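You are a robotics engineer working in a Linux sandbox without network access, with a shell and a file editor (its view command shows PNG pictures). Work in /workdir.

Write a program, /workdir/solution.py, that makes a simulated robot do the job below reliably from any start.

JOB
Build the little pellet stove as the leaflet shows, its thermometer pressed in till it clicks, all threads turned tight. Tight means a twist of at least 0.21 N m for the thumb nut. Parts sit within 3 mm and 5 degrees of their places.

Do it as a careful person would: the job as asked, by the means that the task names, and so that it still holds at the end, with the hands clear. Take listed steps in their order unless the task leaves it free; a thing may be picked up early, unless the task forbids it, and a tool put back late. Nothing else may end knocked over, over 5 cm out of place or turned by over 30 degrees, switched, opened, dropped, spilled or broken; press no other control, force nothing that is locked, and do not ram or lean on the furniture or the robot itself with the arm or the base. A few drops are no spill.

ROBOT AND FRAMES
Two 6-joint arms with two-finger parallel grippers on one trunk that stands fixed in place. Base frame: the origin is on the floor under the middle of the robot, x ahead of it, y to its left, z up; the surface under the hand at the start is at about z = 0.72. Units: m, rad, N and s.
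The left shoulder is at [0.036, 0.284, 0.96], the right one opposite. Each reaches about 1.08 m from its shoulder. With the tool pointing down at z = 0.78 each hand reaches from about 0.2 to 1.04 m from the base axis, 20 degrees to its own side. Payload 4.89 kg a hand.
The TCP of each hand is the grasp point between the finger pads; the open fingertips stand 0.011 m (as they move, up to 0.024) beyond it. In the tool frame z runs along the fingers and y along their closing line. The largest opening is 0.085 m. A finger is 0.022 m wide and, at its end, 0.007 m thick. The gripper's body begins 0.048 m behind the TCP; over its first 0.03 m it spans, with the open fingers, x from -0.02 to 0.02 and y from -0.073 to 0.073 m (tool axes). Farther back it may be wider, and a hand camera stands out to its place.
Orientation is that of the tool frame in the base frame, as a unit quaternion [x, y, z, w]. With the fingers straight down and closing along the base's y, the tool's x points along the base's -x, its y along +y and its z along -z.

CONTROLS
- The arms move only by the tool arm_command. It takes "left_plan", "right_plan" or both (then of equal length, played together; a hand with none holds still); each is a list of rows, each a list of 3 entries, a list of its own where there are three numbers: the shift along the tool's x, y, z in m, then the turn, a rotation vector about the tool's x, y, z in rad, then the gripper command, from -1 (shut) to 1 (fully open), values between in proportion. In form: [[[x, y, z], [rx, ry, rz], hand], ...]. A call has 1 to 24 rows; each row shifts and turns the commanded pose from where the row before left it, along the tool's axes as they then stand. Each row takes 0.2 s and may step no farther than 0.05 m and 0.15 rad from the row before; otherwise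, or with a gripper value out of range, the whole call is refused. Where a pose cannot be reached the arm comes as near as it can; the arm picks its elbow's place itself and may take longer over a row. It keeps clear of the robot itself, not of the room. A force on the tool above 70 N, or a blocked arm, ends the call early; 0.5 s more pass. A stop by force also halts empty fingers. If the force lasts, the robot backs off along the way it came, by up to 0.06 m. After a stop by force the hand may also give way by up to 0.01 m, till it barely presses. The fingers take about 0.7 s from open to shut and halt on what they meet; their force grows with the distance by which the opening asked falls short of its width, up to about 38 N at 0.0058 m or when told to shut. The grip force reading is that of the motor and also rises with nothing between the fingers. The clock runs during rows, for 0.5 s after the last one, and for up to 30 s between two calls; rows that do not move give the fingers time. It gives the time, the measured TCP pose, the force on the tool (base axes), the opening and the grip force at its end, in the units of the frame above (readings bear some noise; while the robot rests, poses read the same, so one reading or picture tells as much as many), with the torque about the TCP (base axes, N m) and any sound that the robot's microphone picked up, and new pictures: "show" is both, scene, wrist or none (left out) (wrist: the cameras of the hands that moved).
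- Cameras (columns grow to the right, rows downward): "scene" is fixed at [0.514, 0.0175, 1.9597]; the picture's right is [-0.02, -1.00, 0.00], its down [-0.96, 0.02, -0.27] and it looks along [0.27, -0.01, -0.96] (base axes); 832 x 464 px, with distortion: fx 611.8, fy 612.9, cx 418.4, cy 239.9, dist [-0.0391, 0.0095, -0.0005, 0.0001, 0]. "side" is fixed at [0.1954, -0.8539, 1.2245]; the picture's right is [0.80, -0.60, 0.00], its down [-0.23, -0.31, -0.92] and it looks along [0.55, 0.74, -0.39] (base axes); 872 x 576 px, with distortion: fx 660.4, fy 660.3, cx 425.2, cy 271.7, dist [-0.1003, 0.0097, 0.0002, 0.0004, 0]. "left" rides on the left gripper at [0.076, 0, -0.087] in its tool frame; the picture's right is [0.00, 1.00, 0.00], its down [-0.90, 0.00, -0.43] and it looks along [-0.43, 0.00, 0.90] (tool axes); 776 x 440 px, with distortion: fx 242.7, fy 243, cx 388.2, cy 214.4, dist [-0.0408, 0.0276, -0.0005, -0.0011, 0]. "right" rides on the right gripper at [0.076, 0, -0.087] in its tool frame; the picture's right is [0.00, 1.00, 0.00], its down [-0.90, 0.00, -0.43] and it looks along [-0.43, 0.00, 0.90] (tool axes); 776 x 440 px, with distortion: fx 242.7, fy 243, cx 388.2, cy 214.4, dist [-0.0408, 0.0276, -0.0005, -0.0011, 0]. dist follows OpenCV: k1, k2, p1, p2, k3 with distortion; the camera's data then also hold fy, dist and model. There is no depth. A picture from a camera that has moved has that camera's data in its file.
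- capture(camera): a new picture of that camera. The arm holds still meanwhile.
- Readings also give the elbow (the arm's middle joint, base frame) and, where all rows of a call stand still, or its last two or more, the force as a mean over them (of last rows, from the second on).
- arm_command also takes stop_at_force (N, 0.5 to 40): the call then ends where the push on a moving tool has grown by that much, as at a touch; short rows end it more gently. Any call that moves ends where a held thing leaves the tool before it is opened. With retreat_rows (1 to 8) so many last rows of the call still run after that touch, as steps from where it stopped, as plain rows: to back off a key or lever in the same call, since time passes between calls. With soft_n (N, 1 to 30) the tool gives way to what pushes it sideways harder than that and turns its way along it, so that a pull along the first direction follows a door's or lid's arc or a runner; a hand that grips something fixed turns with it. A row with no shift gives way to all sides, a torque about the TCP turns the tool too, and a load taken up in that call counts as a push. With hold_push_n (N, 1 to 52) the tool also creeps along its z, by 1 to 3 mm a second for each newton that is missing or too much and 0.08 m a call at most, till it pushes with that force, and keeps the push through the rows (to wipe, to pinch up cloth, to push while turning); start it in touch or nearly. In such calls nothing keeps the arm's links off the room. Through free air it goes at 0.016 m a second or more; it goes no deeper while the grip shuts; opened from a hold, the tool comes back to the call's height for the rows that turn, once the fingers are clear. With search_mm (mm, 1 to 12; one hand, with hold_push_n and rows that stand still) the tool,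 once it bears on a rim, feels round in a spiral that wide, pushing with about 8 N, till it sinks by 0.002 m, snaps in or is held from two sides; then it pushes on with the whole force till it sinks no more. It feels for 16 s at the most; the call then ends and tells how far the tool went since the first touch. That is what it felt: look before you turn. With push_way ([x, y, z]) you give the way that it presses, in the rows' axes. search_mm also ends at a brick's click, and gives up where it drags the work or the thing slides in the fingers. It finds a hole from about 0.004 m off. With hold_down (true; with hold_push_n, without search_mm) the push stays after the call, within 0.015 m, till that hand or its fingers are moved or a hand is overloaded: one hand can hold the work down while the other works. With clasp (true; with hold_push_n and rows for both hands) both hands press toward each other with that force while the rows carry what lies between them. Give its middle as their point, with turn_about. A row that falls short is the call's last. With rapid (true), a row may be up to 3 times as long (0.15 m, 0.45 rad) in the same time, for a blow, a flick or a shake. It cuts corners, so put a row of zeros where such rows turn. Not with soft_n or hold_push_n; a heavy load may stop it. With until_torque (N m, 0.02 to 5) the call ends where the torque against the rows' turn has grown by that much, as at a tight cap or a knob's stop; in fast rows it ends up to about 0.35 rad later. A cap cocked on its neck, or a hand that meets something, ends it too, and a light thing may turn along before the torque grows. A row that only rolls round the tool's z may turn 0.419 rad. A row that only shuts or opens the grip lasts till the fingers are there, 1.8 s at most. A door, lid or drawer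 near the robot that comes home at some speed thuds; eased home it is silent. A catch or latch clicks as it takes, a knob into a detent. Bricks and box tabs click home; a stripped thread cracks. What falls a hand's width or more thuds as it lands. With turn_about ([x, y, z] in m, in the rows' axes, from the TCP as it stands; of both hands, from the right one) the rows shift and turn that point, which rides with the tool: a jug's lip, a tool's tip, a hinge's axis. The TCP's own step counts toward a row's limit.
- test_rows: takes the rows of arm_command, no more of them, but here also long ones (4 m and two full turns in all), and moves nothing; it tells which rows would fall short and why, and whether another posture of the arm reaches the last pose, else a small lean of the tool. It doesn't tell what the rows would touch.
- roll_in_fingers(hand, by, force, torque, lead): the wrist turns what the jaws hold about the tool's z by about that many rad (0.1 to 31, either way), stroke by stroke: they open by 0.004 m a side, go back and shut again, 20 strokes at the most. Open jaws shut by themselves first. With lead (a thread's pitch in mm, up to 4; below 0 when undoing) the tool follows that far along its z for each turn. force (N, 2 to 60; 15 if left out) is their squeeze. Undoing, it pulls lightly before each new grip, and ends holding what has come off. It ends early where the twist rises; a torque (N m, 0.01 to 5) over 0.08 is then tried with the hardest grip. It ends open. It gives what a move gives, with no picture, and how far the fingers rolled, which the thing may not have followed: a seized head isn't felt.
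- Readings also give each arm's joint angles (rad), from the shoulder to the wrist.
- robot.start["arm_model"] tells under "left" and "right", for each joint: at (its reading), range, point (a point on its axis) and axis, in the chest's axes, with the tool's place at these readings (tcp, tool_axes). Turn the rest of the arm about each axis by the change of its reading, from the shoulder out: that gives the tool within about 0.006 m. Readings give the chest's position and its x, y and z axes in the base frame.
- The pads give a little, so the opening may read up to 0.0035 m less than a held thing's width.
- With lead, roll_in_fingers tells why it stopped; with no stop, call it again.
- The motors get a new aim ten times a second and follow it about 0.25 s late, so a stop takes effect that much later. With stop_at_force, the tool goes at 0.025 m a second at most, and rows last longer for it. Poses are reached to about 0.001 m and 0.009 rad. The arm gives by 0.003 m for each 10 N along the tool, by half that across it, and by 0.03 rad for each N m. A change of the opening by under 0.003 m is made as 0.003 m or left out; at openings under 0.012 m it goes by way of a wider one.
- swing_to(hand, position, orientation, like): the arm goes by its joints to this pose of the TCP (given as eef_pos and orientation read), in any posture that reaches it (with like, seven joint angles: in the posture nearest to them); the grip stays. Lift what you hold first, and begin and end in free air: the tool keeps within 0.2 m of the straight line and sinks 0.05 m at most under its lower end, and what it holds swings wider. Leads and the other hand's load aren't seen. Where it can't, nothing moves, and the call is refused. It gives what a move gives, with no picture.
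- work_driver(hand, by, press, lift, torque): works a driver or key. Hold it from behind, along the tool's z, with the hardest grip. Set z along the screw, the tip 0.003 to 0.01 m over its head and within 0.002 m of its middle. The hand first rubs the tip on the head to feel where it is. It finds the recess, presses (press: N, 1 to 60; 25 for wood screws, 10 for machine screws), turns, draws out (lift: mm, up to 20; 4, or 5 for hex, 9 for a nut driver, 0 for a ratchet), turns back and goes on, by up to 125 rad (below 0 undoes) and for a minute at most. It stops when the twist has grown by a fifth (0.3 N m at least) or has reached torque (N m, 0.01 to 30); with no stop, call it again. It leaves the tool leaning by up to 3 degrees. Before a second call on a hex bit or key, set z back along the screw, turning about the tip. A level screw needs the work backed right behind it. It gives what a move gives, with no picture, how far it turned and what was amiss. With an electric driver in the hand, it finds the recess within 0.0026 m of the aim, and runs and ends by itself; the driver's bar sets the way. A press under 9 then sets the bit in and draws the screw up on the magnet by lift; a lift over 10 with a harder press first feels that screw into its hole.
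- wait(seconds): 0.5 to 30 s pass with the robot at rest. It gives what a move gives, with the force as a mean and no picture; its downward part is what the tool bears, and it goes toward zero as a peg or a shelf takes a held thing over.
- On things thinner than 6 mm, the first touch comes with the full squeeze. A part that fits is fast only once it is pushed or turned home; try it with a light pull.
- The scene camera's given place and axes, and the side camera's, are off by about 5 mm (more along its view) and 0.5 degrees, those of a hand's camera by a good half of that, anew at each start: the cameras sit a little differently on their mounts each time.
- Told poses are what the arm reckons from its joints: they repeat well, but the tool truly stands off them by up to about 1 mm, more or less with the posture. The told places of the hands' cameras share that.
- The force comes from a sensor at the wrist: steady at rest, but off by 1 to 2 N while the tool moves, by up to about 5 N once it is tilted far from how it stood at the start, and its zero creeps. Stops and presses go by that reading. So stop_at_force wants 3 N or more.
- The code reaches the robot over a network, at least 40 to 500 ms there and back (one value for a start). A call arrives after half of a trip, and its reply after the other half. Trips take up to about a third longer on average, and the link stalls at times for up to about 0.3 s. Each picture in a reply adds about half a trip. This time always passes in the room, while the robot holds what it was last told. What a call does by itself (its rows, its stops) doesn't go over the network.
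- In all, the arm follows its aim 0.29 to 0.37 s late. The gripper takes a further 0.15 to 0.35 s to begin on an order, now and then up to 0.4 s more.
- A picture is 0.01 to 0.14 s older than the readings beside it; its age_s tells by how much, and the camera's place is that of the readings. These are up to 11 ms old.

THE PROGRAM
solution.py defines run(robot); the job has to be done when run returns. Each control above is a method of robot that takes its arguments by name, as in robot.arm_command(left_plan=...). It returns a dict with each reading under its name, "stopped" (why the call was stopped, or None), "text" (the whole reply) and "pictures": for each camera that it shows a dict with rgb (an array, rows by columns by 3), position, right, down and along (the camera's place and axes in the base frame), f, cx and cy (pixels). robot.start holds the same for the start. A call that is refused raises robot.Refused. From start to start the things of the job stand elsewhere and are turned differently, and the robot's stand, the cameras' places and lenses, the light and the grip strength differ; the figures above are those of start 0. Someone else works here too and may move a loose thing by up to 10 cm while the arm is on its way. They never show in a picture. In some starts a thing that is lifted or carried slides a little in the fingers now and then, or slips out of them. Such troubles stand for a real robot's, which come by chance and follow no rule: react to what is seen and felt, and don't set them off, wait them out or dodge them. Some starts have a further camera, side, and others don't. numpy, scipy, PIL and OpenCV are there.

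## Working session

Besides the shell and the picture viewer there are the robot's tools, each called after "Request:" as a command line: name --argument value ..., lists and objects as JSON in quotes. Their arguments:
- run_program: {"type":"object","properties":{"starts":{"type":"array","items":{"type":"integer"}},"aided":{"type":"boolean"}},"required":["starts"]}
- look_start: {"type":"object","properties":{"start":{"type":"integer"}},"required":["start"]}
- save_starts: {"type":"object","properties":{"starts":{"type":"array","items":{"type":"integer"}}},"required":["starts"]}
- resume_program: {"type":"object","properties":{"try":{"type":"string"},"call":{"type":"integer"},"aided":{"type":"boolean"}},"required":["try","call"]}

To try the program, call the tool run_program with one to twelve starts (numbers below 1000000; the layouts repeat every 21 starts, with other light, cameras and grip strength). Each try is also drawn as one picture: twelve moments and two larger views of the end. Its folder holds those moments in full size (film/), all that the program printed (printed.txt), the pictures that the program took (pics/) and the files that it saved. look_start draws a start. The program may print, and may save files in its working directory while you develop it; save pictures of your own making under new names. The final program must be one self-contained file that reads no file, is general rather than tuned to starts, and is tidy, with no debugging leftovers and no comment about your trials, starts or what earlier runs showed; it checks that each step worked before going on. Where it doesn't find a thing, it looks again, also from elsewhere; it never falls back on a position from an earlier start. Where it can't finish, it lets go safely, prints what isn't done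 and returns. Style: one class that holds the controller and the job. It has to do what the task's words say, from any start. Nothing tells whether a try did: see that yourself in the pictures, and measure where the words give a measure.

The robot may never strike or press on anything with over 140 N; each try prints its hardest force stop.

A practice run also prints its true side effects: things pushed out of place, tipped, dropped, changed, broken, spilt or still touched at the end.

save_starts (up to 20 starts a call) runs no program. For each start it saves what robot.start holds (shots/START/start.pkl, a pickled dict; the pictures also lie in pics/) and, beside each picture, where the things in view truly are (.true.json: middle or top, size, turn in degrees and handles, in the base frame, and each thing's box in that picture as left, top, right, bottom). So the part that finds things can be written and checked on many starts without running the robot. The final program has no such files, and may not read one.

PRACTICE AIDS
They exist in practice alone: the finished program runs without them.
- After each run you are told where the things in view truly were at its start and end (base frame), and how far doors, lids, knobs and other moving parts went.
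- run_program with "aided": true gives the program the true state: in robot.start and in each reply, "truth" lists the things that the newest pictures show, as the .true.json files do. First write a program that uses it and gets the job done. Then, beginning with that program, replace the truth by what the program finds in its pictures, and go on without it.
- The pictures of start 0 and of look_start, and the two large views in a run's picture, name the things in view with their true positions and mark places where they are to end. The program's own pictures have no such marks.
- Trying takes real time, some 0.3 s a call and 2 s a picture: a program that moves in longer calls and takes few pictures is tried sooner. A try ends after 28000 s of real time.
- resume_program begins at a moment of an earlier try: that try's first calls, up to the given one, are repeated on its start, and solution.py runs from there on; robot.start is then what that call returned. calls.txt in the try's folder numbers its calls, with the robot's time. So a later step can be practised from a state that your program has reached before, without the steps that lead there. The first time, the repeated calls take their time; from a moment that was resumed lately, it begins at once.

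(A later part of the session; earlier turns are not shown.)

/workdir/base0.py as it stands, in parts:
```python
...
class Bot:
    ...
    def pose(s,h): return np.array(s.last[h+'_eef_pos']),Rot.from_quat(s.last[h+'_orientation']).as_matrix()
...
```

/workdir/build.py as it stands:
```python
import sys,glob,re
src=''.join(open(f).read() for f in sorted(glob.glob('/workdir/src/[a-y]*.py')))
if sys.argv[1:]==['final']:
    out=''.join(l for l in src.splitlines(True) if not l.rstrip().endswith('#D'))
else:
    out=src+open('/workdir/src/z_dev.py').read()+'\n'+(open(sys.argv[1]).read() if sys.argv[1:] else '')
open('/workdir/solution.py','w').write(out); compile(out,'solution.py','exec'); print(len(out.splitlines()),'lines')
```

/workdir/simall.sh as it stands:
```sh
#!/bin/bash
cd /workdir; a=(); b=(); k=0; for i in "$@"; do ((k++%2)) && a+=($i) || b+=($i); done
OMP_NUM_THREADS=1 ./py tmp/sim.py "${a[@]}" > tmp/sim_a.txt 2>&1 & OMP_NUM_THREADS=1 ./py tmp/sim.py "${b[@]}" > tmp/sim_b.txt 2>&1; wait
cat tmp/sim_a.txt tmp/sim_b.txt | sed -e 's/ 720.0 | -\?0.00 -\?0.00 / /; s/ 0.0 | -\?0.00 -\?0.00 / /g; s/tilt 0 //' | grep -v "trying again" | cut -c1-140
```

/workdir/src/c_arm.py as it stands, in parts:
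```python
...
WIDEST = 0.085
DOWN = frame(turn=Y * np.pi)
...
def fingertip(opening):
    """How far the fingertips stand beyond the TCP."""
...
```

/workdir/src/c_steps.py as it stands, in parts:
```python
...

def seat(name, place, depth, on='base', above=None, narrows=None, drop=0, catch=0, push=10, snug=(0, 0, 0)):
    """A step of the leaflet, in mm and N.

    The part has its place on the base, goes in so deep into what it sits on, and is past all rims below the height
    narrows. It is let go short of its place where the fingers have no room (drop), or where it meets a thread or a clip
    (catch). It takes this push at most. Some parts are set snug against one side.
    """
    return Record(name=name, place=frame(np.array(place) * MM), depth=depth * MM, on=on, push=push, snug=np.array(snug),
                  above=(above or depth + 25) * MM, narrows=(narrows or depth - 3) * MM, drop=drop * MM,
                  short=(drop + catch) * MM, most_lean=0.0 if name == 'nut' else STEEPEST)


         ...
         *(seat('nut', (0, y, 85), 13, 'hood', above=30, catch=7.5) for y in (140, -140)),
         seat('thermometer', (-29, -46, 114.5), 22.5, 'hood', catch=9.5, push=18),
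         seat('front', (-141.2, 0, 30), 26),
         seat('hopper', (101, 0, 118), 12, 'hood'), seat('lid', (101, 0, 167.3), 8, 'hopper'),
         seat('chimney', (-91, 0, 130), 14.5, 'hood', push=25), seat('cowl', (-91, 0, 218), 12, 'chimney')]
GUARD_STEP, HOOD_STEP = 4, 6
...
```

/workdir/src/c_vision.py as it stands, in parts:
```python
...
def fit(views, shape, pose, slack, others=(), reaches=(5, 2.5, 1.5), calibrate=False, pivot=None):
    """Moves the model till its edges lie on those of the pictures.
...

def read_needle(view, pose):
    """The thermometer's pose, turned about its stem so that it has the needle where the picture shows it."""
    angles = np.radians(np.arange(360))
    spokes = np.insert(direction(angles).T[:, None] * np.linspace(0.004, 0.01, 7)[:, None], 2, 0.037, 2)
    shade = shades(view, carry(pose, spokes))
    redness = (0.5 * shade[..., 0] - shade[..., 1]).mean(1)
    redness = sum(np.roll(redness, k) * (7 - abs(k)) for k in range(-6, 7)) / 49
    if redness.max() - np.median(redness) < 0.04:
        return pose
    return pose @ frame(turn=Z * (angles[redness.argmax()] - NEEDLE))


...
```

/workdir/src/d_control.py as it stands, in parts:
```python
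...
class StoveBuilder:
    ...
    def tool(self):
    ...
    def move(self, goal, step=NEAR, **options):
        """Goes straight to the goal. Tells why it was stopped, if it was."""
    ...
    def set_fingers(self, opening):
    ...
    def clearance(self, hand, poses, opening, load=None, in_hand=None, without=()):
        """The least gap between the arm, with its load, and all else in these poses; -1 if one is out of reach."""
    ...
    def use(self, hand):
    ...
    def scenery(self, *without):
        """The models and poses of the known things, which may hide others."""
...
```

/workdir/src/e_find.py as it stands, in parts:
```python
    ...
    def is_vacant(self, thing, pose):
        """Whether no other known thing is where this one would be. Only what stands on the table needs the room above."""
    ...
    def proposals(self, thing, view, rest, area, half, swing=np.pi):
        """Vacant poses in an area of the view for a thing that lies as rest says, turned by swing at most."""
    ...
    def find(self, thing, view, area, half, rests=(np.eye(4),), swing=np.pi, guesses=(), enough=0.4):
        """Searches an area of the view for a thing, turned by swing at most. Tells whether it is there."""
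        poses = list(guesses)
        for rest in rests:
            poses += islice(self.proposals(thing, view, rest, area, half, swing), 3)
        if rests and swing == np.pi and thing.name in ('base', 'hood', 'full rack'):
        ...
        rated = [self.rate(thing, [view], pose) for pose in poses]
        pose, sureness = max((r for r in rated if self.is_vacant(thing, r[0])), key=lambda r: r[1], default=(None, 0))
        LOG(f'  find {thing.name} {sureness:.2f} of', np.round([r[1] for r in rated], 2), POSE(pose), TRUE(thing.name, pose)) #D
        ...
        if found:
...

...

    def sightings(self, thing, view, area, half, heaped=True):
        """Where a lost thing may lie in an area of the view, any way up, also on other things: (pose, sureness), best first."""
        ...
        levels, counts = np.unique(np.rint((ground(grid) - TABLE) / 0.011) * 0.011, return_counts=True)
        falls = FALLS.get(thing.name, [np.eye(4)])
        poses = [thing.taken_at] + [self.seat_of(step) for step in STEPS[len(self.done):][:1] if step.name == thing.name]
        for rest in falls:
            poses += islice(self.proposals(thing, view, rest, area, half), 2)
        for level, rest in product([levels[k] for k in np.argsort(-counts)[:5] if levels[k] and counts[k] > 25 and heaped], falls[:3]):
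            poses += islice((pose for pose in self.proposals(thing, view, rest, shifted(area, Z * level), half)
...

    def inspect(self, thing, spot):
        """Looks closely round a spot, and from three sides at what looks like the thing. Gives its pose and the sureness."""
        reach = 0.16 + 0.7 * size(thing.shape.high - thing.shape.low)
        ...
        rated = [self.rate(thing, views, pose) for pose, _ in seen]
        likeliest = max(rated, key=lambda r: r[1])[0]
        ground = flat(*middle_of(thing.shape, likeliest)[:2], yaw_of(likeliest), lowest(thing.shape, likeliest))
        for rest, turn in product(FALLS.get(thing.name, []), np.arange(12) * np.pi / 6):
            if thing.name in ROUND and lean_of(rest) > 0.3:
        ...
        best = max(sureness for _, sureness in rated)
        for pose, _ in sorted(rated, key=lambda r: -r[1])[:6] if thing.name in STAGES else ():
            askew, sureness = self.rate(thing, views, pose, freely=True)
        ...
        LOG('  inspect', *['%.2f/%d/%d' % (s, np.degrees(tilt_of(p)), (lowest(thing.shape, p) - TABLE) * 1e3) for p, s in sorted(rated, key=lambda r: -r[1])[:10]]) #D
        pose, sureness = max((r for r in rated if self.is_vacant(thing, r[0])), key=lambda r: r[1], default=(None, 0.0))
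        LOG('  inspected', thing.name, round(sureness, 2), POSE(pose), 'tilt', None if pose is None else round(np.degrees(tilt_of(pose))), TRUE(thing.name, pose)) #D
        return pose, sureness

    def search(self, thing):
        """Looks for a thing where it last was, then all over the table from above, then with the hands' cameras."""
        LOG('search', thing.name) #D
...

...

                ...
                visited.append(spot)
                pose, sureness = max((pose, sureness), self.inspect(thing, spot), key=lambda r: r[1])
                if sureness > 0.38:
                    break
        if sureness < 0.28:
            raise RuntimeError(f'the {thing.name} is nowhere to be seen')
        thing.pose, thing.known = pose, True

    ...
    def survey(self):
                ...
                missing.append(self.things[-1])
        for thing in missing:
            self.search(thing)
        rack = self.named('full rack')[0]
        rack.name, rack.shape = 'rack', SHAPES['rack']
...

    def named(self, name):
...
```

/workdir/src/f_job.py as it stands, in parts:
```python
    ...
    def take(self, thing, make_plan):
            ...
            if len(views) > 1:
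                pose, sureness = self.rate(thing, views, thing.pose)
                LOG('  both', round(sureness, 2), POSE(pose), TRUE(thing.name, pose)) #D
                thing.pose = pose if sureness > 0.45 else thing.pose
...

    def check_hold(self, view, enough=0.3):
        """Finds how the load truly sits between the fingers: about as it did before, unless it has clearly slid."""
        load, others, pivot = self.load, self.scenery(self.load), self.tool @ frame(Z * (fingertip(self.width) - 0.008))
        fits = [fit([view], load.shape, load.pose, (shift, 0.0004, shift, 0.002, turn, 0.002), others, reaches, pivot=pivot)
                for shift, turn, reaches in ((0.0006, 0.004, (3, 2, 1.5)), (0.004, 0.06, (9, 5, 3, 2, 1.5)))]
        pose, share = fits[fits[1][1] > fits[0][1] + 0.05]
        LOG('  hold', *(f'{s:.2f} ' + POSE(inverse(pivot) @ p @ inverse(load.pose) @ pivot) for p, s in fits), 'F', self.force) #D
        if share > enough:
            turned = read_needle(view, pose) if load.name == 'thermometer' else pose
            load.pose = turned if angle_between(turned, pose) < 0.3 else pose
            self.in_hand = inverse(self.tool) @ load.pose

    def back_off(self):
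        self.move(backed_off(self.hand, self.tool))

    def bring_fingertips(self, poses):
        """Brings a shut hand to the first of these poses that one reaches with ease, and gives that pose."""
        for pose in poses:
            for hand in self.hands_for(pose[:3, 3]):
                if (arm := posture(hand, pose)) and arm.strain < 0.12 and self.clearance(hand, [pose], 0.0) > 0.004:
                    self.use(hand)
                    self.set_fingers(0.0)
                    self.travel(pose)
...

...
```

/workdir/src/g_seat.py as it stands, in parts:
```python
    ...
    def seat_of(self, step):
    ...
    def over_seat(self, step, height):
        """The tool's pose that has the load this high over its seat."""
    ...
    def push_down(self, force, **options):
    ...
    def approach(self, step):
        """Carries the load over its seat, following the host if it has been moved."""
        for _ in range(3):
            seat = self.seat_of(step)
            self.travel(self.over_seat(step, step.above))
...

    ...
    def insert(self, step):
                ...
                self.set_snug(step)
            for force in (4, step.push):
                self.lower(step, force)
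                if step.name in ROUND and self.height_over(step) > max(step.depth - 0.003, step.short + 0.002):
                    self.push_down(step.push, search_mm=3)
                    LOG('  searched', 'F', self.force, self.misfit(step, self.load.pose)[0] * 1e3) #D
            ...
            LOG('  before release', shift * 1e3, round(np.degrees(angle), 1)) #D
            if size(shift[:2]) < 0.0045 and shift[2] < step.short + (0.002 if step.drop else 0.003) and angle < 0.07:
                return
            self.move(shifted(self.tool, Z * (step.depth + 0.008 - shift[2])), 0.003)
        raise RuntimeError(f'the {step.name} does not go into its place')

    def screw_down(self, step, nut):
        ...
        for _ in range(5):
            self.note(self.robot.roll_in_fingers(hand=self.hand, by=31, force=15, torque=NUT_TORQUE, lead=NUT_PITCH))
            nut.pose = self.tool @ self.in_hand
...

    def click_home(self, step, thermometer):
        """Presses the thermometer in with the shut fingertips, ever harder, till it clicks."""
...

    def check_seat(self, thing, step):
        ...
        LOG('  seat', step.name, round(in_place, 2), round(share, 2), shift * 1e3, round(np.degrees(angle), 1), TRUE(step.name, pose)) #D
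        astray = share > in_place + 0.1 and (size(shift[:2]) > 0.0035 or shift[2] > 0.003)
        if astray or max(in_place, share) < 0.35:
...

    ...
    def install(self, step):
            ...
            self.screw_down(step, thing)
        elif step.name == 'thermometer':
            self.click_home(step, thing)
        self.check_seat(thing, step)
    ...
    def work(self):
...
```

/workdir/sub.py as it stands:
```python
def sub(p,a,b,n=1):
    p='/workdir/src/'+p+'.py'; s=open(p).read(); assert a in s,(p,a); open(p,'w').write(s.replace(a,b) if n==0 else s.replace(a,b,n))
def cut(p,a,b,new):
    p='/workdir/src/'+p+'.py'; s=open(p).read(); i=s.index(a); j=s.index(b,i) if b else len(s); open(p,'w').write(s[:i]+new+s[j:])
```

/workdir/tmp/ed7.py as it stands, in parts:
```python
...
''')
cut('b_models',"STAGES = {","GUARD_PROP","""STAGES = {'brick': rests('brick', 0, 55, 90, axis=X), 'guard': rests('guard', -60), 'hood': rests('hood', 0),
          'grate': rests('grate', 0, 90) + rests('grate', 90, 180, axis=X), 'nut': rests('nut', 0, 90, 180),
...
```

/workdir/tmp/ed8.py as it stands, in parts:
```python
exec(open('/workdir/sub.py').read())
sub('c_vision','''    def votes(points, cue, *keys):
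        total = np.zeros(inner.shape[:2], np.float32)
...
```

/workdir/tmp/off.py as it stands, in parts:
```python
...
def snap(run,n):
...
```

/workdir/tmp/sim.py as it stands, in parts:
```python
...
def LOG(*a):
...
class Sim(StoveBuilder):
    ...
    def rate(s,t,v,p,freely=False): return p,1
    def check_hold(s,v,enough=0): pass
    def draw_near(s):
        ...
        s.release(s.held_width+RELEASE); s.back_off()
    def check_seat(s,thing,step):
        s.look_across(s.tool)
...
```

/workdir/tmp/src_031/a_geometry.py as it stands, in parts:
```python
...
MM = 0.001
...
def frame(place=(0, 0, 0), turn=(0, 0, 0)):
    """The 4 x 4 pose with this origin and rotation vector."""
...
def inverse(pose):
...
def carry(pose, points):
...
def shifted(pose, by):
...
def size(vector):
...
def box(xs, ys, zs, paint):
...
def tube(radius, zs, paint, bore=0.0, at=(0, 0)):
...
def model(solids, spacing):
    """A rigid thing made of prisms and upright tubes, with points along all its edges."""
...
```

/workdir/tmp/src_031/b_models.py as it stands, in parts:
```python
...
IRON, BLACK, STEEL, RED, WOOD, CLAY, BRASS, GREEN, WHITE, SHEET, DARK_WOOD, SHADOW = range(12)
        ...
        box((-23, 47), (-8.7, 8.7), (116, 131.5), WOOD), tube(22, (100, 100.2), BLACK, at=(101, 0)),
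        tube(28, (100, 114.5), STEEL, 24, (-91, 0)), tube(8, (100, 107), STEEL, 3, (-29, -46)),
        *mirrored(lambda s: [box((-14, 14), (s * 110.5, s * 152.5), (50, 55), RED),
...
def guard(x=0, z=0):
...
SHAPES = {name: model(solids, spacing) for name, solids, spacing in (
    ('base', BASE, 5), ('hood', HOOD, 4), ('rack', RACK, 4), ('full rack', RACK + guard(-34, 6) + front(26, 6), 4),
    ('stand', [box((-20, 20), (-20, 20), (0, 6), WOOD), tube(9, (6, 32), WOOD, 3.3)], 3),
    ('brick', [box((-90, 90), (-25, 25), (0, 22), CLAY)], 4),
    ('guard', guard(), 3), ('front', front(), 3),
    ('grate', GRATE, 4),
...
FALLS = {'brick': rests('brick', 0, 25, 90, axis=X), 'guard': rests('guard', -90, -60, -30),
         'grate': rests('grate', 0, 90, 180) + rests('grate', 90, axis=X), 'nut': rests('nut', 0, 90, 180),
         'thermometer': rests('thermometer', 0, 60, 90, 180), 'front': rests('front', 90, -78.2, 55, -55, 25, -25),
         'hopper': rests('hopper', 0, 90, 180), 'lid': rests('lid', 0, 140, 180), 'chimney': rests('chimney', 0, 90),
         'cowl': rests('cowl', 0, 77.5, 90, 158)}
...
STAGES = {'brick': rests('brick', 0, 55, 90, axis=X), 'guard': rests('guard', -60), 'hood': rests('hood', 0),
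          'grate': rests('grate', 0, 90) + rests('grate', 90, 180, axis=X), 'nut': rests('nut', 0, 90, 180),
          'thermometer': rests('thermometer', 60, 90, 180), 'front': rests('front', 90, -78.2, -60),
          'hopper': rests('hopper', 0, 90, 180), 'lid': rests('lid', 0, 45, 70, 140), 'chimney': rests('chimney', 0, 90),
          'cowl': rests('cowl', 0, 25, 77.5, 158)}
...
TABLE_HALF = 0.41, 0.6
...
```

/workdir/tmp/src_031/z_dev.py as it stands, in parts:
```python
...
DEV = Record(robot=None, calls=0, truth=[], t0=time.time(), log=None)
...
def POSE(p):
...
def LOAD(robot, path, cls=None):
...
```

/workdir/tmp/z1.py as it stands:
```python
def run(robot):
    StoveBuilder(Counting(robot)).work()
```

```bash
cd /workdir && awk '/checkpoint step 3/{f=1} /checkpoint step 4/{f=0} f' runs/033_start219/log.txt | grep -v -E "probe|slide|\* " | cut -c1-190 | sed -e 's/ -\?0.00 -\?0.00 / /' | head -70; for r in 210 211 212 213 214 215 216 217 218 225 229; do awk '/checkpoint step 3/{f=1} /checkpoint step 4/{f=0} f' runs/033_start$r/log.txt | grep -E "find guard|both|last look" | cut -c1-170 | head -4; done
```

```text
[196] == checkpoint step 3 brick t 477.7 real 736
[196] take guard right lean 3 skew 0 width 0.003 open 0.033
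[200]   find guard 0.79 of [0.79] (923.9 -300.7 726.0 | 0.48 -3.02 18.26) err [ 1.6 -0.2 -0. ] tilt 3 yaw -72.0
[200]   both 0.79 (924.8 -300.8 726.0 | 0.59 -3.68 18.28) err [ 2.2 -0.3 -0.1] tilt 3 yaw -72.0
[203]   last look 0.88 (-0.2 0.5 -0.0 | 0.02)
[204]   width 0.003 (0.2 -0.5 0.2 | -0.05 -0.11 0.06)
[205] SETBACK the guard slipped out of the fingers
[205] == checkpoint setback t 500.4 real 762
[206] search guard
[208]   glance 0.75/2/[ 930. -298.  752.] 0.44/29/[ 975. -287.  853.] 0.44/29/[ 974. -244.  853.] 0.41/90/[1014. -214.  732.]
[214]   inspect 0.68/3/5 0.68/3/5 0.67/4/5 0.34/29/10 0.29/29/0 0.28/29/21 0.23/29/0 0.17/29/109 0.17/29/98 0.09/29/109
[214]   inspected guard 0.68 (929.2 -287.5 725.6 | 0.49 -3.42 17.92) tilt 3 err [ 2.7 11.  -0.4] tilt 7 yaw -72.0
[214] take guard right lean 3 skew 0 width 0.003 open 0.013
[218]   find guard 0.71 of [0.71] (928.8 -287.7 725.6 | 0.49 -3.43 17.74) err [ 2.3 10.8 -0.4] tilt 7 yaw -72.0
[218]   both 0.67 (928.2 -284.7 725.6 | 0.55 -3.80 17.78) err [ 1.5 13.8 -0.4] tilt 7 yaw -72.0
[221]   last look 0.67 (0.4 1.0 -0.0 | 0.02 -0.00 0.33)
[222]   width 0.003 (0.4 0.0 -0.4 | -0.05 0.17 0.20)
[226]   hold 0.32 (0.0 0.1 -0.0 | 0.01) 0.31 (3.2 -0.7 0.7 | -0.01 -0.51 0.00) F [-0.1 -0.5 -1.8]
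[226]   parent base 0.49 (-0.0 0.1 0.0 | -0.02)
[228]   hold 0.38 (-0.0 -0.1 -0.0 | 0.01 0.00 -0.02) 0.21 (2.5 -0.6 0.8 | -0.01 -1.54 -0.02) F [ 0.1 -0.2 -0.9]
[228]   parent base 0.49 (-0.1 0.1 0.0 | -0.04)
[229]     miss (-0.4 -0.3 0.4 | -0.32 -0.01 -0.23)
[232]     miss (-0.4 -0.7 -0.1 | -0.08 -0.10 0.17)
[280]     sunk [-0.674 -3.962 10.858] [-0.2  0.5  1.2] [ 0.204 -0.063 -0.035]
[281]     levelled [-0.581 -3.09   4.277] [-1.2 -1.2  4.2] [ 0.131  0.129 -0.057]
[282]   lowered F [-1.  -0.5  1.2] M [ 0.25 -0.06  0.  ] [-0.838 -3.5    2.332]
[283]   lowered F [-0.1 -0.3  1.5] M [ 0.03 -0.01  0.01] [-0.788 -3.495  2.175]
[284]   hold 0.40 (-0.0 -0.3 -0.0 | 0.01 0.00 -0.02) 0.48 (-1.2 -0.4 -0.3 | 0.00 0.46 -0.01) F [-0.9 -0.9  1.7]
[284]   before release [-0.705 -3.453  2.531] 0.5
[289]   parent base 0.55 (0.0 -0.3 0.0 | -0.01)
[289]   seat guard 0.62 0.91 [0.432 0.067 6.12 ] 4.5 err [  0.6 -13.5  -1. ] tilt 5 yaw 82.0
[289] SETBACK the guard does not sit right
[289] == checkpoint setback t 678.1 real 1019
[290] take guard right lean 4 skew 0 width 0.003 open 0.033
[294]   find guard 0.56 of [0.56] (867.4 28.2 756.1 | 0.36 -6.71 171.73) err [  1.3 -10.8  -1. ] tilt 5 yaw 82.0
[294]   both 0.72 (866.4 25.5 756.1 | 0.33 -6.71 171.67) err [  0.4 -13.5  -1. ] tilt 5 yaw 82.0
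[297]   last look 0.94 (0.4 3.0 0.3 | 0.00 -0.02 0.19)
[298]   width 0.0033 (0.1 0.5 0.0 | -0.18 0.18 -0.09)
[301]   hold 0.27 (-0.0 0.0 -0.0 | -0.00) 0.31 (2.8 -0.2 1.0 | -0.00 -0.67 -0.01) F [-0.2 -0.4 -1.2]
[301]   parent base 0.47 (0.2 0.2 0.0 | 0.02)
[303]   hold 0.59 (-0.0 -0.6 0.0 | -0.01 0.00 0.02) 0.59 (1.2 -0.6 0.4 | -0.01 1.04 0.01) F [-0.4 -0.3 -1.4]
[303]   parent base 0.48 (-0.2 0.1 0.0 | -0.00)
[306]     miss (0.4 0.3 -0.6 | -0.16 -0.02 0.15)
[308]     miss (-0.2 0.2 0.6 | -0.08 -0.12 0.14)
[343]     sunk [-0.626 -4.543  9.209] [-0.2 -0.2  0.2] [ 0.001  0.01  -0.009]
[344]     levelled [-0.456 -2.794  3.849] [-0.2 -1.4  3.6] [ 0.208 -0.033  0.   ]
[345]   lowered F [ 0.2 -1.   0.4] M [-0.09  0.06  0.01] [-0.417 -3.16   2.704]
[346]   lowered F [0.1 0.8 1. ] M [-0.17  0.    0.03] [-0.527 -3.218  2.703]
[347]   hold 0.73 (-0.0 -0.6 0.0 | -0.00) 0.74 (-2.5 -0.6 -0.1 | 0.00 0.40 -0.00) F [-0.9 -0.8  0.8]
[347]   before release [ 0.26  -3.589  3.109] 0.7
[350]   hold 0.82 (-0.0 0.1 0.0 | -0.01 -0.00 0.03) 0.84 (1.8 0.1 1.1 | -0.01 0.70 0.03) F [-0.1 -0.3 -2.1]
[350]   parent base 0.45 (0.0 -0.1 0.0 | 0.02)
[353]     miss (-0.5 0.2 0.2 | 0.07 0.07 0.27)
[355]     miss (0.1 -0.3 -0.5 | -0.15 -0.20 -0.15)
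[381]     sunk [-0.261 -3.825  8.966] [ 0.1  0.3 -0.1] [ 0.007  0.005 -0.007]
[382]     levelled [ 0.071 -2.9    2.724] [-0.5 -0.1  2.9] [0.198 0.065 0.034]
[383]   lowered F [-0.3  0.1  1. ] M [ 0.03 -0.04  0.03] [ 0.206 -2.97   2.623]
[384]   lowered F [-0.5 -0.2  1.2] M [ 0.   -0.01  0.02] [ 0.259 -3.009  2.38 ]
[385]   hold 0.65 (0.0 0.1 0.0 | -0.01 -0.00 0.02) 0.63 (-2.7 0.2 -0.6 | -0.01 1.02 0.04) F [-0.4 -0.1  0. ]
[385]   before release [ 0.198 -3.035  2.364] 0.7
[390]   parent base 0.57 (-0.2 -0.2 0.0 | -0.05)
[390]   seat guard 0.67 0.85 [ 0.06  -1.04   6.488] 4.5 err [ -0.  -13.6  -0.6] tilt 5 yaw 82.0
[390] SETBACK the guard does not sit right
[390] == checkpoint setback t 862.6 real 1295
[391] take guard right lean 5 skew 0 width 0.003 open 0.033
[395]   find guard 0.79 of [0.79] (866.5 26.4 756.5 | 0.53 -6.78 171.61) err [  0.5 -11.6  -0.6] tilt 5 yaw 82.0
[395]   both 0.74 (866.7 26.3 756.5 | 0.24 -6.76 171.68) err [  0.6 -11.7  -0.6] tilt 5 yaw 82.0
[398]   last look 0.79 (-0.2 5.2 0.5 | -0.00 0.03 -0.33)
[398]   backing out None
[399] take guard right lean 4 skew 0 width 0.003 open 0.033
[199]   find guard 0.75 of [0.75] (968.0 -327.6 726.0 | -0.23 -3.22 -8.33) err [ 1.5  0.6 -0. ] tilt 3 yaw -98.0
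[199]   both 0.79 (967.8 -328.1 726.0 | -0.23 -3.16 -8.27) err [ 1.4  0.1 -0. ] tilt 3 yaw -98.0
[202]   last look 0.82 (0.7 0.3 -0.1 | 0.00 0.00 0.08)
[253]   find guard 0.82 of [0.82] (995.0 -191.3 726.0 | -0.14 -3.34 -4.96) err [-0.6 -1.2 -0. ] tilt 3 yaw -95.0
[256]   last look 0.83 (-0.2 -0.2 -0.1 | 0.00 0.00 0.02)
[298]   find guard 0.84 of [0.84] (917.4 -278.2 726.0 | -0.26 -3.21 -9.46) err [ 1. -2. -0.] tilt 3 yaw -99.0
[298]   both 0.8 (917.5 -278.1 726.0 | -0.29 -3.59 -9.34) err [ 0.9 -1.8 -0.1] tilt 3 yaw -99.0
[301]   last look 0.79 (0.2 0.5 -0.1 | 0.01 0.00 0.17)
[184]   find guard 0.74 of [0.74] (948.5 -278.0 726.0 | -0.35 -3.26 -12.27) err [-1.   0.4 -0. ] tilt 3 yaw -102.0
[184]   both 0.76 (948.5 -278.4 726.0 | -0.35 -3.28 -12.24) err [-0.9 -0.  -0. ] tilt 3 yaw -102.0
[187]   last look 0.77 (0.1 -0.9 -0.0 | -0.01 -0.00 -0.18)
[251]   find guard 0.77 of [0.77] (961.0 -261.0 726.0 | -0.55 -3.09 -20.09) err [-1.3 -0.5 -0. ] tilt 3 yaw -110.0
[251]   both 0.77 (961.6 -260.5 726.0 | -0.61 -3.45 -20.05) err [-0.9  0.1 -0. ] tilt 3 yaw -110.0
[254]   last look 0.73 (-0.8 -0.4 0.0 | 0.02 -0.00 0.31)
[185]   find guard 0.72 of [0.72] (935.2 -235.6 726.0 | 0.06 -2.63 2.73) err [ 0.  -2.6 -0. ] tilt 3 yaw -87.0
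[185]   both 0.8 (935.7 -233.6 726.0 | 0.08 -3.28 2.72) err [ 0.3 -0.7 -0. ] tilt 3 yaw -87.0
[188]   last look 0.92 (0.6 0.2 -0.1 | -0.01 0.00 -0.11)
[295]   find guard 0.68 of [0.68] (956.4 -325.0 726.0 | 0.35 -3.14 12.71) err [-2.   4.7 -0. ] tilt 3 yaw -78.0
[295]   both 0.64 (957.3 -329.7 726.0 | 0.35 -3.20 12.55) err [-1.1 -0.1 -0. ] tilt 3 yaw -78.0
[298]   last look 0.86 (-0.3 -0.2 0.1 | -0.01 -0.00 -0.13)
[169]   find guard 0.87 of [0.87] (910.3 -280.6 726.0 | -0.48 -3.10 -17.59) err [-1.1  0.8 -0. ] tilt 3 yaw -108.0
[169]   both 0.84 (910.6 -281.0 726.0 | -0.55 -3.58 -17.61) err [-1.   0.5 -0.1] tilt 3 yaw -108.0
[172]   last look 0.86 (-0.1 -0.1 -0.0 | -0.01 -0.00 -0.16)
[417]   find guard 0.90 of [0.9] (1004.4 -249.2 726.0 | -0.03 -2.65 -1.21) err [ 0.2  1.9 -0. ] tilt 3 yaw -91.0
[421]   find guard 0.83 of [0.83] (1004.2 -249.6 726.0 | -0.02 -2.66 -1.01) err [-0.   1.5 -0. ] tilt 3 yaw -91.0
[421]   both 0.85 (1004.7 -248.7 726.0 | -0.03 -3.13 -1.03) err [ 0.3  2.4 -0. ] tilt 3 yaw -91.0
[424]   last look 0.93 (0.3 -0.5 -0.0 | 0.00 -0.00 0.06)
[316]   find guard 0.77 of [0.77] (1020.0 -193.3 726.0 | 0.53 -3.19 18.79) err [ 0.6  0.2 -0. ] tilt 3 yaw -71.0
[316]   both 0.78 (1020.4 -193.4 726.0 | 0.61 -3.66 18.85) err [ 0.8  0.1 -0.1] tilt 3 yaw -71.0
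[320]   find guard 0.81 of [0.81] (1019.8 -193.4 726.0 | 0.52 -3.12 18.88) err [ 0.5  0.1 -0. ] tilt 3 yaw -71.0
[320]   both 0.81 (1020.1 -193.2 726.0 | 0.57 -3.40 18.93) err [ 0.6  0.3 -0. ] tilt 3 yaw -71.0
[214]   find guard 0.69 of [0.69] (976.4 -232.7 726.0 | 0.22 -3.22 8.03) err [ 1.   2.1 -0. ] tilt 3 yaw -82.0
[214]   both 0.71 (976.7 -233.1 726.0 | 0.24 -3.40 8.05) err [ 1.2  1.7 -0. ] tilt 3 yaw -82.0
[217]   last look 0.78 (-0.2 -1.3 0.1 | -0.00 0.00 -0.04)
[225]   find guard 0.81 of [0.81] (957.7 -237.5 726.0 | 0.27 -3.47 8.91) err [ 1.1  0.2 -0. ] tilt 4 yaw -81.0
```

```bash
cd /workdir && cat > tmp/t40.py <<'E'
exec(open('/workdir/tmp/off.py').read())
plain=SHAPES['guard']
slotted=model(guard()+[box((-1.6,1.6),(y-2.75,y+2.75),(26,44),BLACK) for y in np.linspace(-75,75,11)],3)
cases=[(219,n) for n in (198,200,208,210,212,214,216,218,221,292,294,297)]+[(210,199),(215,183),(215,185),(216,293),(216,295),(218,417),(225,214),(229,225)]
for s,n in cases:
    try: b,v=snap(f'033_start{s}',n)
    except FileNotFoundError: continue
    g=b.named('guard')[0]; t=[t for t in DEV.truth if t['name']=='flame guard']
    if not t: continue
    e=carry(inverse(g.pose),t[0]['centre'])[1]; p0=g.pose@frame(Y*e)
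    out=[]
    for sh in (plain,slotted):
        g.shape=sh; o=[]
        for d in (-15,-7,0,7,15):
            p,sc=b.rate(g,[v],p0@frame(Y*d*MM)); o.append('%5.1f:%.2f'%(-carry(inverse(p),t[0]['centre'])[1]*1e3,sc))
        out.append(' '.join(o))
    print(s,n,' | '.join(out))
E
./py tmp/t40.py
```

```text
219 198  -1.2:0.79  -1.1:0.79  -1.0:0.79  -0.9:0.79  16.6:0.60 | -16.0:0.62  -1.0:0.75  -1.0:0.75  -1.0:0.74  14.0:0.62
219 200 -14.9:0.73  -6.8:0.79  -0.7:0.79   6.9:0.79  15.0:0.78 | -14.9:0.72  -6.8:0.78  -0.7:0.79   6.9:0.78  15.3:0.77
219 208 -10.1:0.50  -6.9:0.50  -0.8:0.51   6.4:0.49  18.4:0.47 | -13.3:0.36  -5.9:0.42   3.4:0.43  10.0:0.41  18.8:0.36
219 210 -10.2:0.41  -9.6:0.41  -9.1:0.42   1.1:0.45  12.6:0.46 |  -5.4:0.16   0.1:0.19   8.4:0.18  10.8:0.31  13.9:0.30
219 212 -19.9:0.42 -10.3:0.41  -3.2:0.44  21.3:0.50  16.5:0.50 | -26.2:0.38  -6.7:0.34 -14.1:0.33  -3.8:0.33   6.2:0.35
219 214 -21.3:0.63  -9.7:0.60  -9.3:0.60  -2.1:0.57  16.8:0.53 |  -9.5:0.46  -9.4:0.45   0.4:0.43   5.6:0.44  13.6:0.32
219 216 -12.8:0.69  -0.2:0.75  -0.1:0.75  -0.1:0.75  12.9:0.65 | -18.3:0.49  12.0:0.47  -2.4:0.54  -2.3:0.55  12.3:0.54
219 218 -14.9:0.73  -1.6:0.74  -1.5:0.74  -1.3:0.74  14.7:0.69 | -14.9:0.73  -1.6:0.74  -1.5:0.74  -1.3:0.74  14.7:0.68
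219 221 -16.8:0.57 -14.4:0.57   3.0:0.45  10.0:0.40  14.5:0.43 | -16.7:0.58 -14.4:0.59   3.0:0.45  10.0:0.40  14.4:0.42
219 292 -17.4:0.64   0.3:0.79   0.3:0.79   0.4:0.79  13.5:0.68 | -14.6:0.66   0.5:0.77   0.4:0.77   0.4:0.77  15.5:0.68
219 294 -14.4:0.61  -1.3:0.75  -1.3:0.76  10.5:0.61  19.4:0.73 | -14.4:0.61  -1.3:0.73  -1.3:0.76  10.5:0.61  19.4:0.73
219 297 -14.9:0.10  -6.7:0.19  -0.9:0.81   9.6:0.65  16.3:0.67 | -14.9:0.10  -6.7:0.19  -0.9:0.80   9.6:0.64  16.3:0.66
210 199 -14.3:0.73  -7.2:0.73   0.7:0.75   7.9:0.68  15.7:0.67 | -14.5:0.73  -5.8:0.75   0.8:0.78   7.8:0.71  17.2:0.71
215 183  -0.7:0.84  -0.7:0.84  -0.7:0.84  -0.7:0.85  17.5:0.62 | -15.6:0.72  -0.6:0.85  -0.6:0.85  -0.6:0.85  14.4:0.71
215 185 -14.3:0.67  -4.7:0.73  -0.2:0.75   7.8:0.77  15.5:0.77 | -14.1:0.67  -1.5:0.68  -0.1:0.69   9.2:0.68  18.0:0.73
216 293 -11.3:0.54   0.7:0.70   0.7:0.71   0.9:0.69   0.8:0.70 |   0.4:0.65  14.7:0.51   0.7:0.64  30.5:0.49  15.5:0.57
216 295 -11.3:0.73  -6.0:0.71   1.2:0.67   9.0:0.70  14.2:0.66 | -11.3:0.71  -6.0:0.69   1.2:0.65   9.0:0.68  14.2:0.65
218 417 -15.2:0.80   1.7:0.90   1.9:0.90   8.0:0.85  15.8:0.85 | -16.0:0.84  -5.8:0.87   1.9:0.90   6.9:0.87  14.2:0.86
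229 225 -13.5:0.73  -5.5:0.79   0.0:0.81   1.9:0.81  13.2:0.77 | -13.5:0.71  -5.5:0.77   0.0:0.79   1.9:0.80  13.2:0.76
```

```bash
cd /workdir && cat > tmp/ed9.py <<'E'
exec(open('/workdir/sub.py').read())
# models and steps
sub('b_models',"tube(28, (100, 114.5), STEEL, 24, (-91, 0)), tube(8, (100, 107), STEEL, 3, (-29, -46)),","tube(28, (100, 114.5), STEEL, 24, (-90.3, 0)), tube(8, (100, 107), STEEL, 3, (-28.3, -46)),")
sub('c_steps',"catch=0, push=10, snug","catch=0, pushes=(4, 10), snug")
sub('c_steps',"""where it meets a thread or a clip
    (catch). It takes this push at most. Some parts are set snug against one side.""","""where it meets a thread, a clip or
    a tight fit (catch). It is lowered with these pushes in turn. Some parts are set snug against one side.""")
sub('c_steps',"on=on, push=push, snug","on=on, pushes=pushes, snug")
sub('c_steps',"(-29, -46, 114.5), 22.5, 'hood', catch=9.5, push=18)","(-28, -46, 114.5), 22.5, 'hood', catch=9.5, pushes=(4, 18))")
sub('c_steps',"seat('chimney', (-91, 0, 130), 14.5, 'hood', push=25), seat('cowl', (-91, 0, 218), 12, 'chimney')]","seat('chimney', (-90, 0, 130), 14.5, 'hood', catch=7.5, pushes=(12, 20)), seat('cowl', (-90, 0, 218), 12, 'chimney')]")
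sub('c_steps',"NUT_TORQUE,","PUSH_FITS = {'thermometer': 0.0, 'chimney': 0.036}  # with the opening at which the fingertips bear on their tops\nNUT_TORQUE,")
# hold
cut('f_job','    def check_hold','        if share > enough:','''    def check_hold(self, view, enough=0.3):
        """Finds how the load truly sits between the fingers: about as it did before, unless it has clearly slid or swung."""
        load, pivot = self.load, self.tool @ frame(Z * (fingertip(self.width) - 0.008))
        down = -Z @ pivot[:3, :3]
        pivot = pivot @ frame(turn=Y * np.arctan2(down[0], down[2]))
        freedoms = (0.0006, 0.0006, 0.004, ()), (0.0006, 0.008, 0.006, (20, 9, 5)), (0.004, 0.004, 0.06, (14, 9, 5))
        fits = [fit([view], load.shape, load.pose, (aside, 0.001, slide, 0.002, swing, 0.005), self.scenery(load),
                    (*reaches, 3, 2, 1.5), pivot=pivot)
                for aside, slide, swing, reaches in freedoms[:1 if load.name == 'guard' else None]]
        doubts = (0, 0.1, 0.25) if size(load.shape.high - load.shape.low) < 0.15 else (0, 0.06, 0.1)
        pose, share = fits[np.argmax([share - doubt for (_, share), doubt in zip(fits, doubts)])]
        LOG('  hold', *(f'{s:.2f}{"*" * (p is pose)} ' + POSE(inverse(pivot) @ p @ inverse(load.pose) @ pivot) for p, s in fits), 'F', self.force) #D
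''')
sub('f_job','''                pose, sureness = self.rate(thing, views, thing.pose)
                LOG('  both\'''','''                shifts = (0, 0.012, -0.012, 0.024, -0.024) if thing.name == 'guard' else (0,)  # its slots look like its ends
                pose, sureness = surest(self.rate(thing, views, thing.pose @ frame(Y * shift)) for shift in shifts)
                LOG('  both\'''')
sub('f_job','''    def bring_fingertips(self, poses):
        """Brings a shut hand to the first of these poses that one reaches with ease, and gives that pose."""''','''    def bring_fingertips(self, poses, opening=0.0):
        """Brings an empty hand to the first of these poses that one reaches with ease, and gives that pose."""''')
sub('f_job',"self.clearance(hand, [pose], 0.0) > 0.004:\n                    self.use(hand)\n                    self.set_fingers(0.0)","self.clearance(hand, [pose], opening) > 0.004:\n                    self.use(hand)\n                    self.set_fingers(opening)")
sub('c_vision','def read_needle','''def surest(sightings):
    """Of several poses, each with how sure it is, the surest."""
    return max(sightings, key=lambda sighting: sighting[1], default=(None, 0.0))


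def read_needle''')
sub('e_find',"max((r for r in rated if self.is_vacant(thing, r[0])), key=lambda r: r[1], default=(None, 0))","surest(r for r in rated if self.is_vacant(thing, r[0]))")
sub('e_find',"max((r for r in rated if self.is_vacant(thing, r[0])), key=lambda r: r[1], default=(None, 0.0))","surest(r for r in rated if self.is_vacant(thing, r[0]))")
sub('e_find',"likeliest = max(rated, key=lambda r: r[1])[0]","likeliest = surest(rated)[0]")
sub('e_find',"max((pose, sureness), self.inspect(thing, spot), key=lambda r: r[1])","surest([(pose, sureness), self.inspect(thing, spot)])")
# insert
sub('g_seat',"        for _ in range(3):\n            self.move(self.over_seat(step, step.depth + 0.008)","        for attempts_left in (2, 1, 0):\n            self.move(self.over_seat(step, step.depth + 0.008)")
sub('g_seat',"for force in (4, step.push):","for force in step.pushes:")
sub('g_seat',"self.push_down(step.push, search_mm=3)","self.push_down(10, search_mm=3)")
sub('g_seat',"""            if size(shift[:2]) < 0.0045 and shift[2] < step.short + (0.002 if step.drop else 0.003) and angle < 0.07:
                return
""","""            height = max(step.short + (0.002 if step.drop else 0.003), 0 if attempts_left else step.depth - 0.004)
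            play = 2 if step.name in PUSH_FITS else 1
            if size(shift[:2]) < 0.0045 * play and shift[2] < height and angle < 0.07 * play:
                return
""")
cut('g_seat','    def click_home','    def check_seat','''    def press_home(self, step, thing):
        """Presses a push fit in with the fingertips, ever harder, till it clicks or is down."""
        opening, top = PUSH_FITS[step.name], carry(self.seat_of(step), Z * thing.shape.high[2])
        poses = (frame(top + Z * 0.025, Z * heading) @ frame(turn=Y * lean) @ DOWN @ frame((0.011 * (lean > 0), 0, -fingertip(opening)))
                 for lean in np.arange(5) * 0.15 for heading in np.arange(12) * np.pi / 6)
        start = self.bring_fingertips(poses, opening)
        self.move(shifted(start, Z * -0.025), 0.0015, stop_at_force=4)
        for force in (15, 25, 35, 44, 52):
            self.push_down(force, rows=8)
            height = self.tool[2, 3] - start[2, 3] + 0.025
            LOG('  pressed', force, round(height * 1e3, 1), self.force, [l for l in self.reply['text'].splitlines() if 'heard' in l]) #D
            if home := any(sound in self.reply['text'] for sound in ('snap', 'click')) or (height < 0.001 and force > 20):
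                break
        self.move(shifted(self.tool, Z * 0.03), 0.005)
        self.back_off()
        self.set_fingers(WIDEST)
        thing.pose, thing.known = self.seat_of(step), home
        if not home:
            raise RuntimeError(f'the {step.name} does not go home')

''')
sub('g_seat',"astray = share > in_place + 0.1 and (size(shift[:2]) > 0.0035 or shift[2] > 0.003)","astray = step.name not in PUSH_FITS and share > in_place + 0.1 and (size(shift[:2]) > 0.0035 or shift[2] > 0.003)")
sub('g_seat',"""        elif step.name == 'thermometer':
            self.click_home(step, thing)""","""        elif step.name in PUSH_FITS:
            self.press_home(step, thing)""")
# search
sub('e_find',"        falls = FALLS.get(thing.name, [np.eye(4)])\n","        falls, heaped = self.falls_of(thing), heaped and self.home is not None\n")
sub('e_find',"    def sightings(",'''    def falls_of(self, thing):
        """The ways in which a lost thing may lie; before the work has begun, it stands as it was laid out."""
        return FALLS[thing.name] if thing.name in FALLS and self.home is not None else [np.eye(4)]

    def sightings(''')
sub('e_find',"poses += islice(self.proposals(thing, view, rest, area, half), 2)\n        for level","poses += islice(self.proposals(thing, view, rest, area, half), 2 if len(falls) > 1 else 5)\n        for level")
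sub('e_find',"for rest, turn in product(FALLS.get(thing.name, []), np.arange(12) * np.pi / 6):","for rest, turn in product(self.falls_of(thing), np.arange(12) * np.pi / 6):")
sub('e_find',"[:6] if thing.name in STAGES else ():","[:6] if thing.name in STAGES and self.home is not None else ():")
sub('e_find','''    def inspect(self, thing, spot):
        """Looks closely round a spot, and from three sides at what looks like the thing. Gives its pose and the sureness."""''','''    def inspect(self, thing, spot, again=True):
        """Looks closely round a spot, and from three sides at what looks like the thing. Gives its pose and the sureness.

        If it showed clearly at first and then no more, it may have been moved, and is looked for once again.
        """''')
sub('e_find',"#D\n        return pose, sureness\n\n    def search","#D\n        return self.inspect(thing, middle, False) if again and sureness < 0.38 and seen[0][1] > 0.5 else (pose, sureness)\n\n    def search")
sub('e_find',"        if sureness < 0.28:\n","        if sureness < (0.38 if self.home is None else 0.28):\n")
sub('e_find',"        for thing in missing:\n","        for thing in missing:\n            thing.pose = next(self.proposals(thing, view, np.eye(4), self.table, TABLE_HALF), thing.pose)\n")
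E
python3 tmp/ed9.py && python3 build.py tmp/z1.py && grep -n "\.push\b\|click_home" src/*.py tmp/sim.py tmp/z2.py; cat tmp/z2.py
```

```text
2214 lines
class Clumsy(StoveBuilder):
    fuse = None; chance = .5; only = None
    def lift(self, *a):
        key = (len(self.done), self.load.name); self.dropped = getattr(self, 'dropped', set()); self.rng = getattr(self, 'rng', None) or np.random.default_rng(int(abs(self.middle[1]) * 1e6) + int(self.base.pose[0, 3] * 1e6))
        self.fuse = None
        if key not in self.dropped and (self.only is None or self.load.name in self.only):
            self.dropped.add(key)
            if self.rng.random() < (self.chance * .5 if self.load.name == 'brick' else self.chance): self.fuse = int(self.rng.integers(12, 36))
        return StoveBuilder.lift(self, *a)
    def play(self, rows, **options):
        if self.load and self.fuse is not None and not options.get('hold_push_n'):
            if self.fuse < len(rows):
                k, self.fuse = self.fuse, None; wide = min(1, 2 * (self.held_width + .014) / WIDEST - 1); lost, self.load = self.load, None
                rows = rows[:k] + [[r[0], r[1], wide] for r in (rows[k:k + 3] + [[STILL, STILL, 0]] * 3)[:4]]
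                StoveBuilder.play(self, rows); lost.pose = self.tool @ self.in_hand; lost.known = False
                LOG('INJECTED', lost.name, POSE(lost.pose), 'height', round((lowest(lost.shape, lost.pose) - TABLE) * 1e3))
                self.opening[self.hand] = self.width
                raise RuntimeError(f'the {lost.name} slipped out of the fingers')
            self.fuse -= len(rows)
        return StoveBuilder.play(self, rows, **options)
def run(robot):
    Clumsy(Counting(robot)).work()
```

```bash
cd /workdir && cat > tmp/z3.py <<'E'
def run(robot):
    b = LOAD(robot, '/workdir/runs/033_start210/state_574.pkl')
    b.work()
E
python3 build.py tmp/z3.py
```

```text
2215 lines
```

Request:
resume_program --try "033_start210" --call 574 --aided true

```text
start 210: the program ran to its end; ended at 1665 s after 52 calls; force stops 0; side effects: none; picture: runs/035_start210/film.png
truly, at the start (base frame, m): fire brick middle [0.817, -0.173, 0.731], turned -90.0 degrees; fire brick middle [0.819, -0.257, 0.731], turned -96.0 degrees; fire brick middle [0.817, -0.333, 0.731], turned -90.0 degrees; fire brick middle [0.775, -0.4, 0.731], turned -91.0 degrees; flame guard middle [0.965, -0.328, 0.752], turned -98.0 degrees; stove front middle [1.017, -0.336, 0.775], turned -98.0 degrees; fire grate middle [0.871, -0.491, 0.738], turned 14.0 degrees; stove hood middle [1.024, 0.36, 0.786], turned -91.0 degrees; chimney pipe middle [0.774, 0.281, 0.77], turned -75.0 degrees; rain cowl middle [0.687, 0.485, 0.742], turned -160.0 degrees; pellet hopper middle [0.639, 0.254, 0.748], turned -155.0 degrees; hopper lid middle [0.595, 0.08, 0.734], turned -39.0 degrees; thumb nut middle [0.691, -0.022, 0.727], turned 91.0 degrees; thumb nut middle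 [0.817, 0.477, 0.727], turned -96.0 degrees; stove thermometer middle [0.603, 0.377, 0.738], turned 145.0 degrees; thermometer block middle [0.757, 0.2, 0.736], turned -90.0 degrees
truly, at the end (base frame, m): fire brick middle [0.817, 0.109, 0.761], turned -90.0 degrees; fire brick middle [0.816, -0.045, 0.761], turned -90.0 degrees; fire brick middle [0.817, 0.007, 0.761], turned -91.0 degrees; fire brick middle [0.817, 0.059, 0.761], turned -90.0 degrees; stove front middle [0.703, 0.032, 0.8], turned -90.0 degrees; stove hood middle [0.857, 0.033, 0.816], turned -90.0 degrees; chimney pipe middle [0.764, 0.033, 0.9], turned -91.0 degrees; rain cowl middle [0.764, 0.034, 0.962], turned -84.0 degrees; pellet hopper middle [0.955, 0.033, 0.866], turned -21.0 degrees; hopper lid middle [0.956, 0.034, 0.902], turned -39.0 degrees; thumb nut middle [0.854, 0.172, 0.812], turned 97.0 degrees; thumb nut middle [0.853, -0.108, 0.812], turned 159.0 degrees; stove thermometer middle [0.825, -0.013, 0.853], turned -87.0 degrees
The stove is built.
```

```bash
cd /workdir && cut -c1-200 runs/035_start210/log.txt | sed -e 's/ -\?0.00 -\?0.00 / /g'; python3 build.py tmp/z1.py; time ./simall.sh 0 1 2 3 4 5 6 7 8 9 10 11 12 13 14 15 16 17 18 19 20 | grep -E "layout|Stopped|built|SETBACK|Error|While" | tr '\n' ' '
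```

```text
[574] == checkpoint survey t 1537.0 real 1
[574] == checkpoint near t 1537.0 real 1
[574] take chimney left lean 0 skew 0 width 0.046 open 0.076
[576]   find chimney 0.73 of [0.73] (775.4 280.9 720.0 | 0.09) err [ 1.4 -0.1  0. ] tilt 0 yaw -75.0
[579]   last look 0.79 (0.4 0.2 -0.1 | 0.00)
[580]   width 0.0455 (-0.4 -0.0 -0.1 | -0.00 0.34 0.43)
[583]   hold 0.85* (-0.0 0.6 -0.2 | 0.00 -0.01 0.00) 0.82 (0.1 0.7 -0.4 | 0.00 -0.02 0.00) 0.78 (0.2 0.6 -0.6 | 0.00 -0.03 0.00) F [ 0.7  0.2 -0.7]
[583]   parent hood 0.6 (-0.5 -0.3 0.0 | 0.09)
[585]   hold 0.76* (-0.1 0.3 0.0 | 0.00 -0.02 0.00) 0.76 (-0.1 0.3 0.0 | 0.00 -0.05 0.00) 0.82 (-0.2 0.3 0.2 | 0.01 -0.12 0.00) F [1.  0.9 0.1]
[585]   parent hood 0.72 (-0.5 -0.1 0.0 | -0.00)
[586]     miss (-0.0 -0.4 0.4 | -0.27 0.16 0.15)
[587]    * arm_command {'stop_at_force': 12} stopped in row 15 (left hand): the force on the tool changed by as much as was asked; the commanded pose now lies on the row's line, as far along as the to
[587]   lowered F [ 1.4 -0.3  1.8] M [-0.02  0.13  0.01] [ 0.582 -0.047 10.082]
[588]   lowered F [ 0.3  0.4 15.8] M [0.05 0.16 0.08] [ 0.506 -0.611  7.279]
[589]   hold 0.36 (-0.3 0.0 -0.4 | -0.00 0.03 0.00) 0.66* (-0.3 -0.1 -1.4 | 0.00 0.12 0.00) 0.72 (-1.8 -0.3 -0.1 | -0.00 -0.58 -0.00) F [ 0.3  0.4 15.8]
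[589]   before release [ 0.474 -0.693  8.726] 0.3
[594]    * arm_command {'stop_at_force': 4} stopped in row 15 (left hand): the force on the tool changed by as much as was asked; the commanded pose now lies on the row's line, as far along as the too
[595]   pressed 15 7.9 [-1.3  0.4 15. ] []
[596]   pressed 25 -0.6 [-2.2  1.4 24.1] []
[602]   parent hood 0.74 (-0.6 0.1 0.0 | 0.02)
[602]   seat chimney 0.93 0.97 [-0.102  0.298 -0.053] 0.7 err [-0.3  0.4 -0.1] tilt 0 yaw -91.0
[602] == checkpoint step 13 chimney t 1597.3 real 84
[602] take cowl left lean 15 skew 0 width 0.054 open 0.084
[604]   find cowl 0.87 of [0.87] (687.6 484.8 720.0 | 0.09) err [ 0.6 -0.2  0. ] tilt 0 yaw -160.0
[607]   last look 0.85 (0.6 0.1 -0.2 | 0.00)
[608]   width 0.0536 (-0.1 0.0 -0.2 | -0.04 -0.00 0.01)
[611]   hold 0.64* (-0.6 0.0 -0.2 | -0.00 -0.01 0.00) 0.53 (0.0 0.0 -1.0 | 0.00 -0.02 0.00) 0.68 (-0.3 0.0 -0.2 | -0.00 -1.57 -0.00) F [ 0.9 -0.5  1.2]
[611]   parent chimney 0.91 (0.7 -0.4 0.0 | 0.00)
[613]   hold 0.70* (0.1 -0.2 0.3 | -0.00 0.01 0.00) 0.65 (-0.0 -0.2 0.6 | -0.00 -0.01 0.00) 0.73 (0.3 -0.2 0.5 | -0.00 -1.27 0.00) F [1.  0.1 1.8]
[613]   parent chimney 0.67 (0.3 -0.0 0.0 | 0.00)
[616]     miss (0.0 -1.1 -0.2 | 0.01 0.03 -0.24)
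[617]    * arm_command {'stop_at_force': 4} stopped in row 10 (left hand): the force on the tool changed by as much as was asked; the commanded pose now lies on the row's line, as far along as the too
[617]   lowered F [-0.1  0.2  2.3] M [ 0.12 -0.02 -0.04] [ 0.93  -0.165  9.613]
[618]   searched F [ 0.5 -4.1  9.2] [0.127 0.68  0.229]
[619]   hold 0.67* (-0.5 0.1 -0.3 | -0.00 -0.02 -0.00) 0.64 (-0.4 0.2 -0.7 | -0.00 -0.01 -0.00) 0.66 (-0.5 0.1 -0.3 | -0.00 -0.72 -0.00) F [ 1.1 -4.  10. ]
[619]   before release [0.479 1.31  0.54 ] 0.3
[624]   seat cowl 0.87 0.88 [-0.073  0.39  -0.218] 1.3 err [ 0.4 -0.  -2.2] tilt 0 yaw -84.0
[624] == checkpoint step 14 cowl t 1659.9 real 202
[624] tilts [('stove front', 3)]
2214 lines
layout 1 The stove is built. layout 3 The stove is built. layout 5 The stove is built. layout 7 The stove is built. layout 9 The stove is built. layout 11 The stove is built. layout 13 The stove is built. layout 15 The stove is built. layout 17 The stove is built. layout 19 The stove is built. layout 0 The stove is built. layout 2 The stove is built. layout 4 The stove is built. layout 6 The stove is built. layout 8 The stove is built. layout 10 The stove is built. layout 12 The stove is built. layout 14 The stove is built. layout 16 The stove is built. layout 18 The stove is built. layout 20 The stove is built. 
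real	7m19.549s
user	13m11.887s
sys	0m0.731s
```

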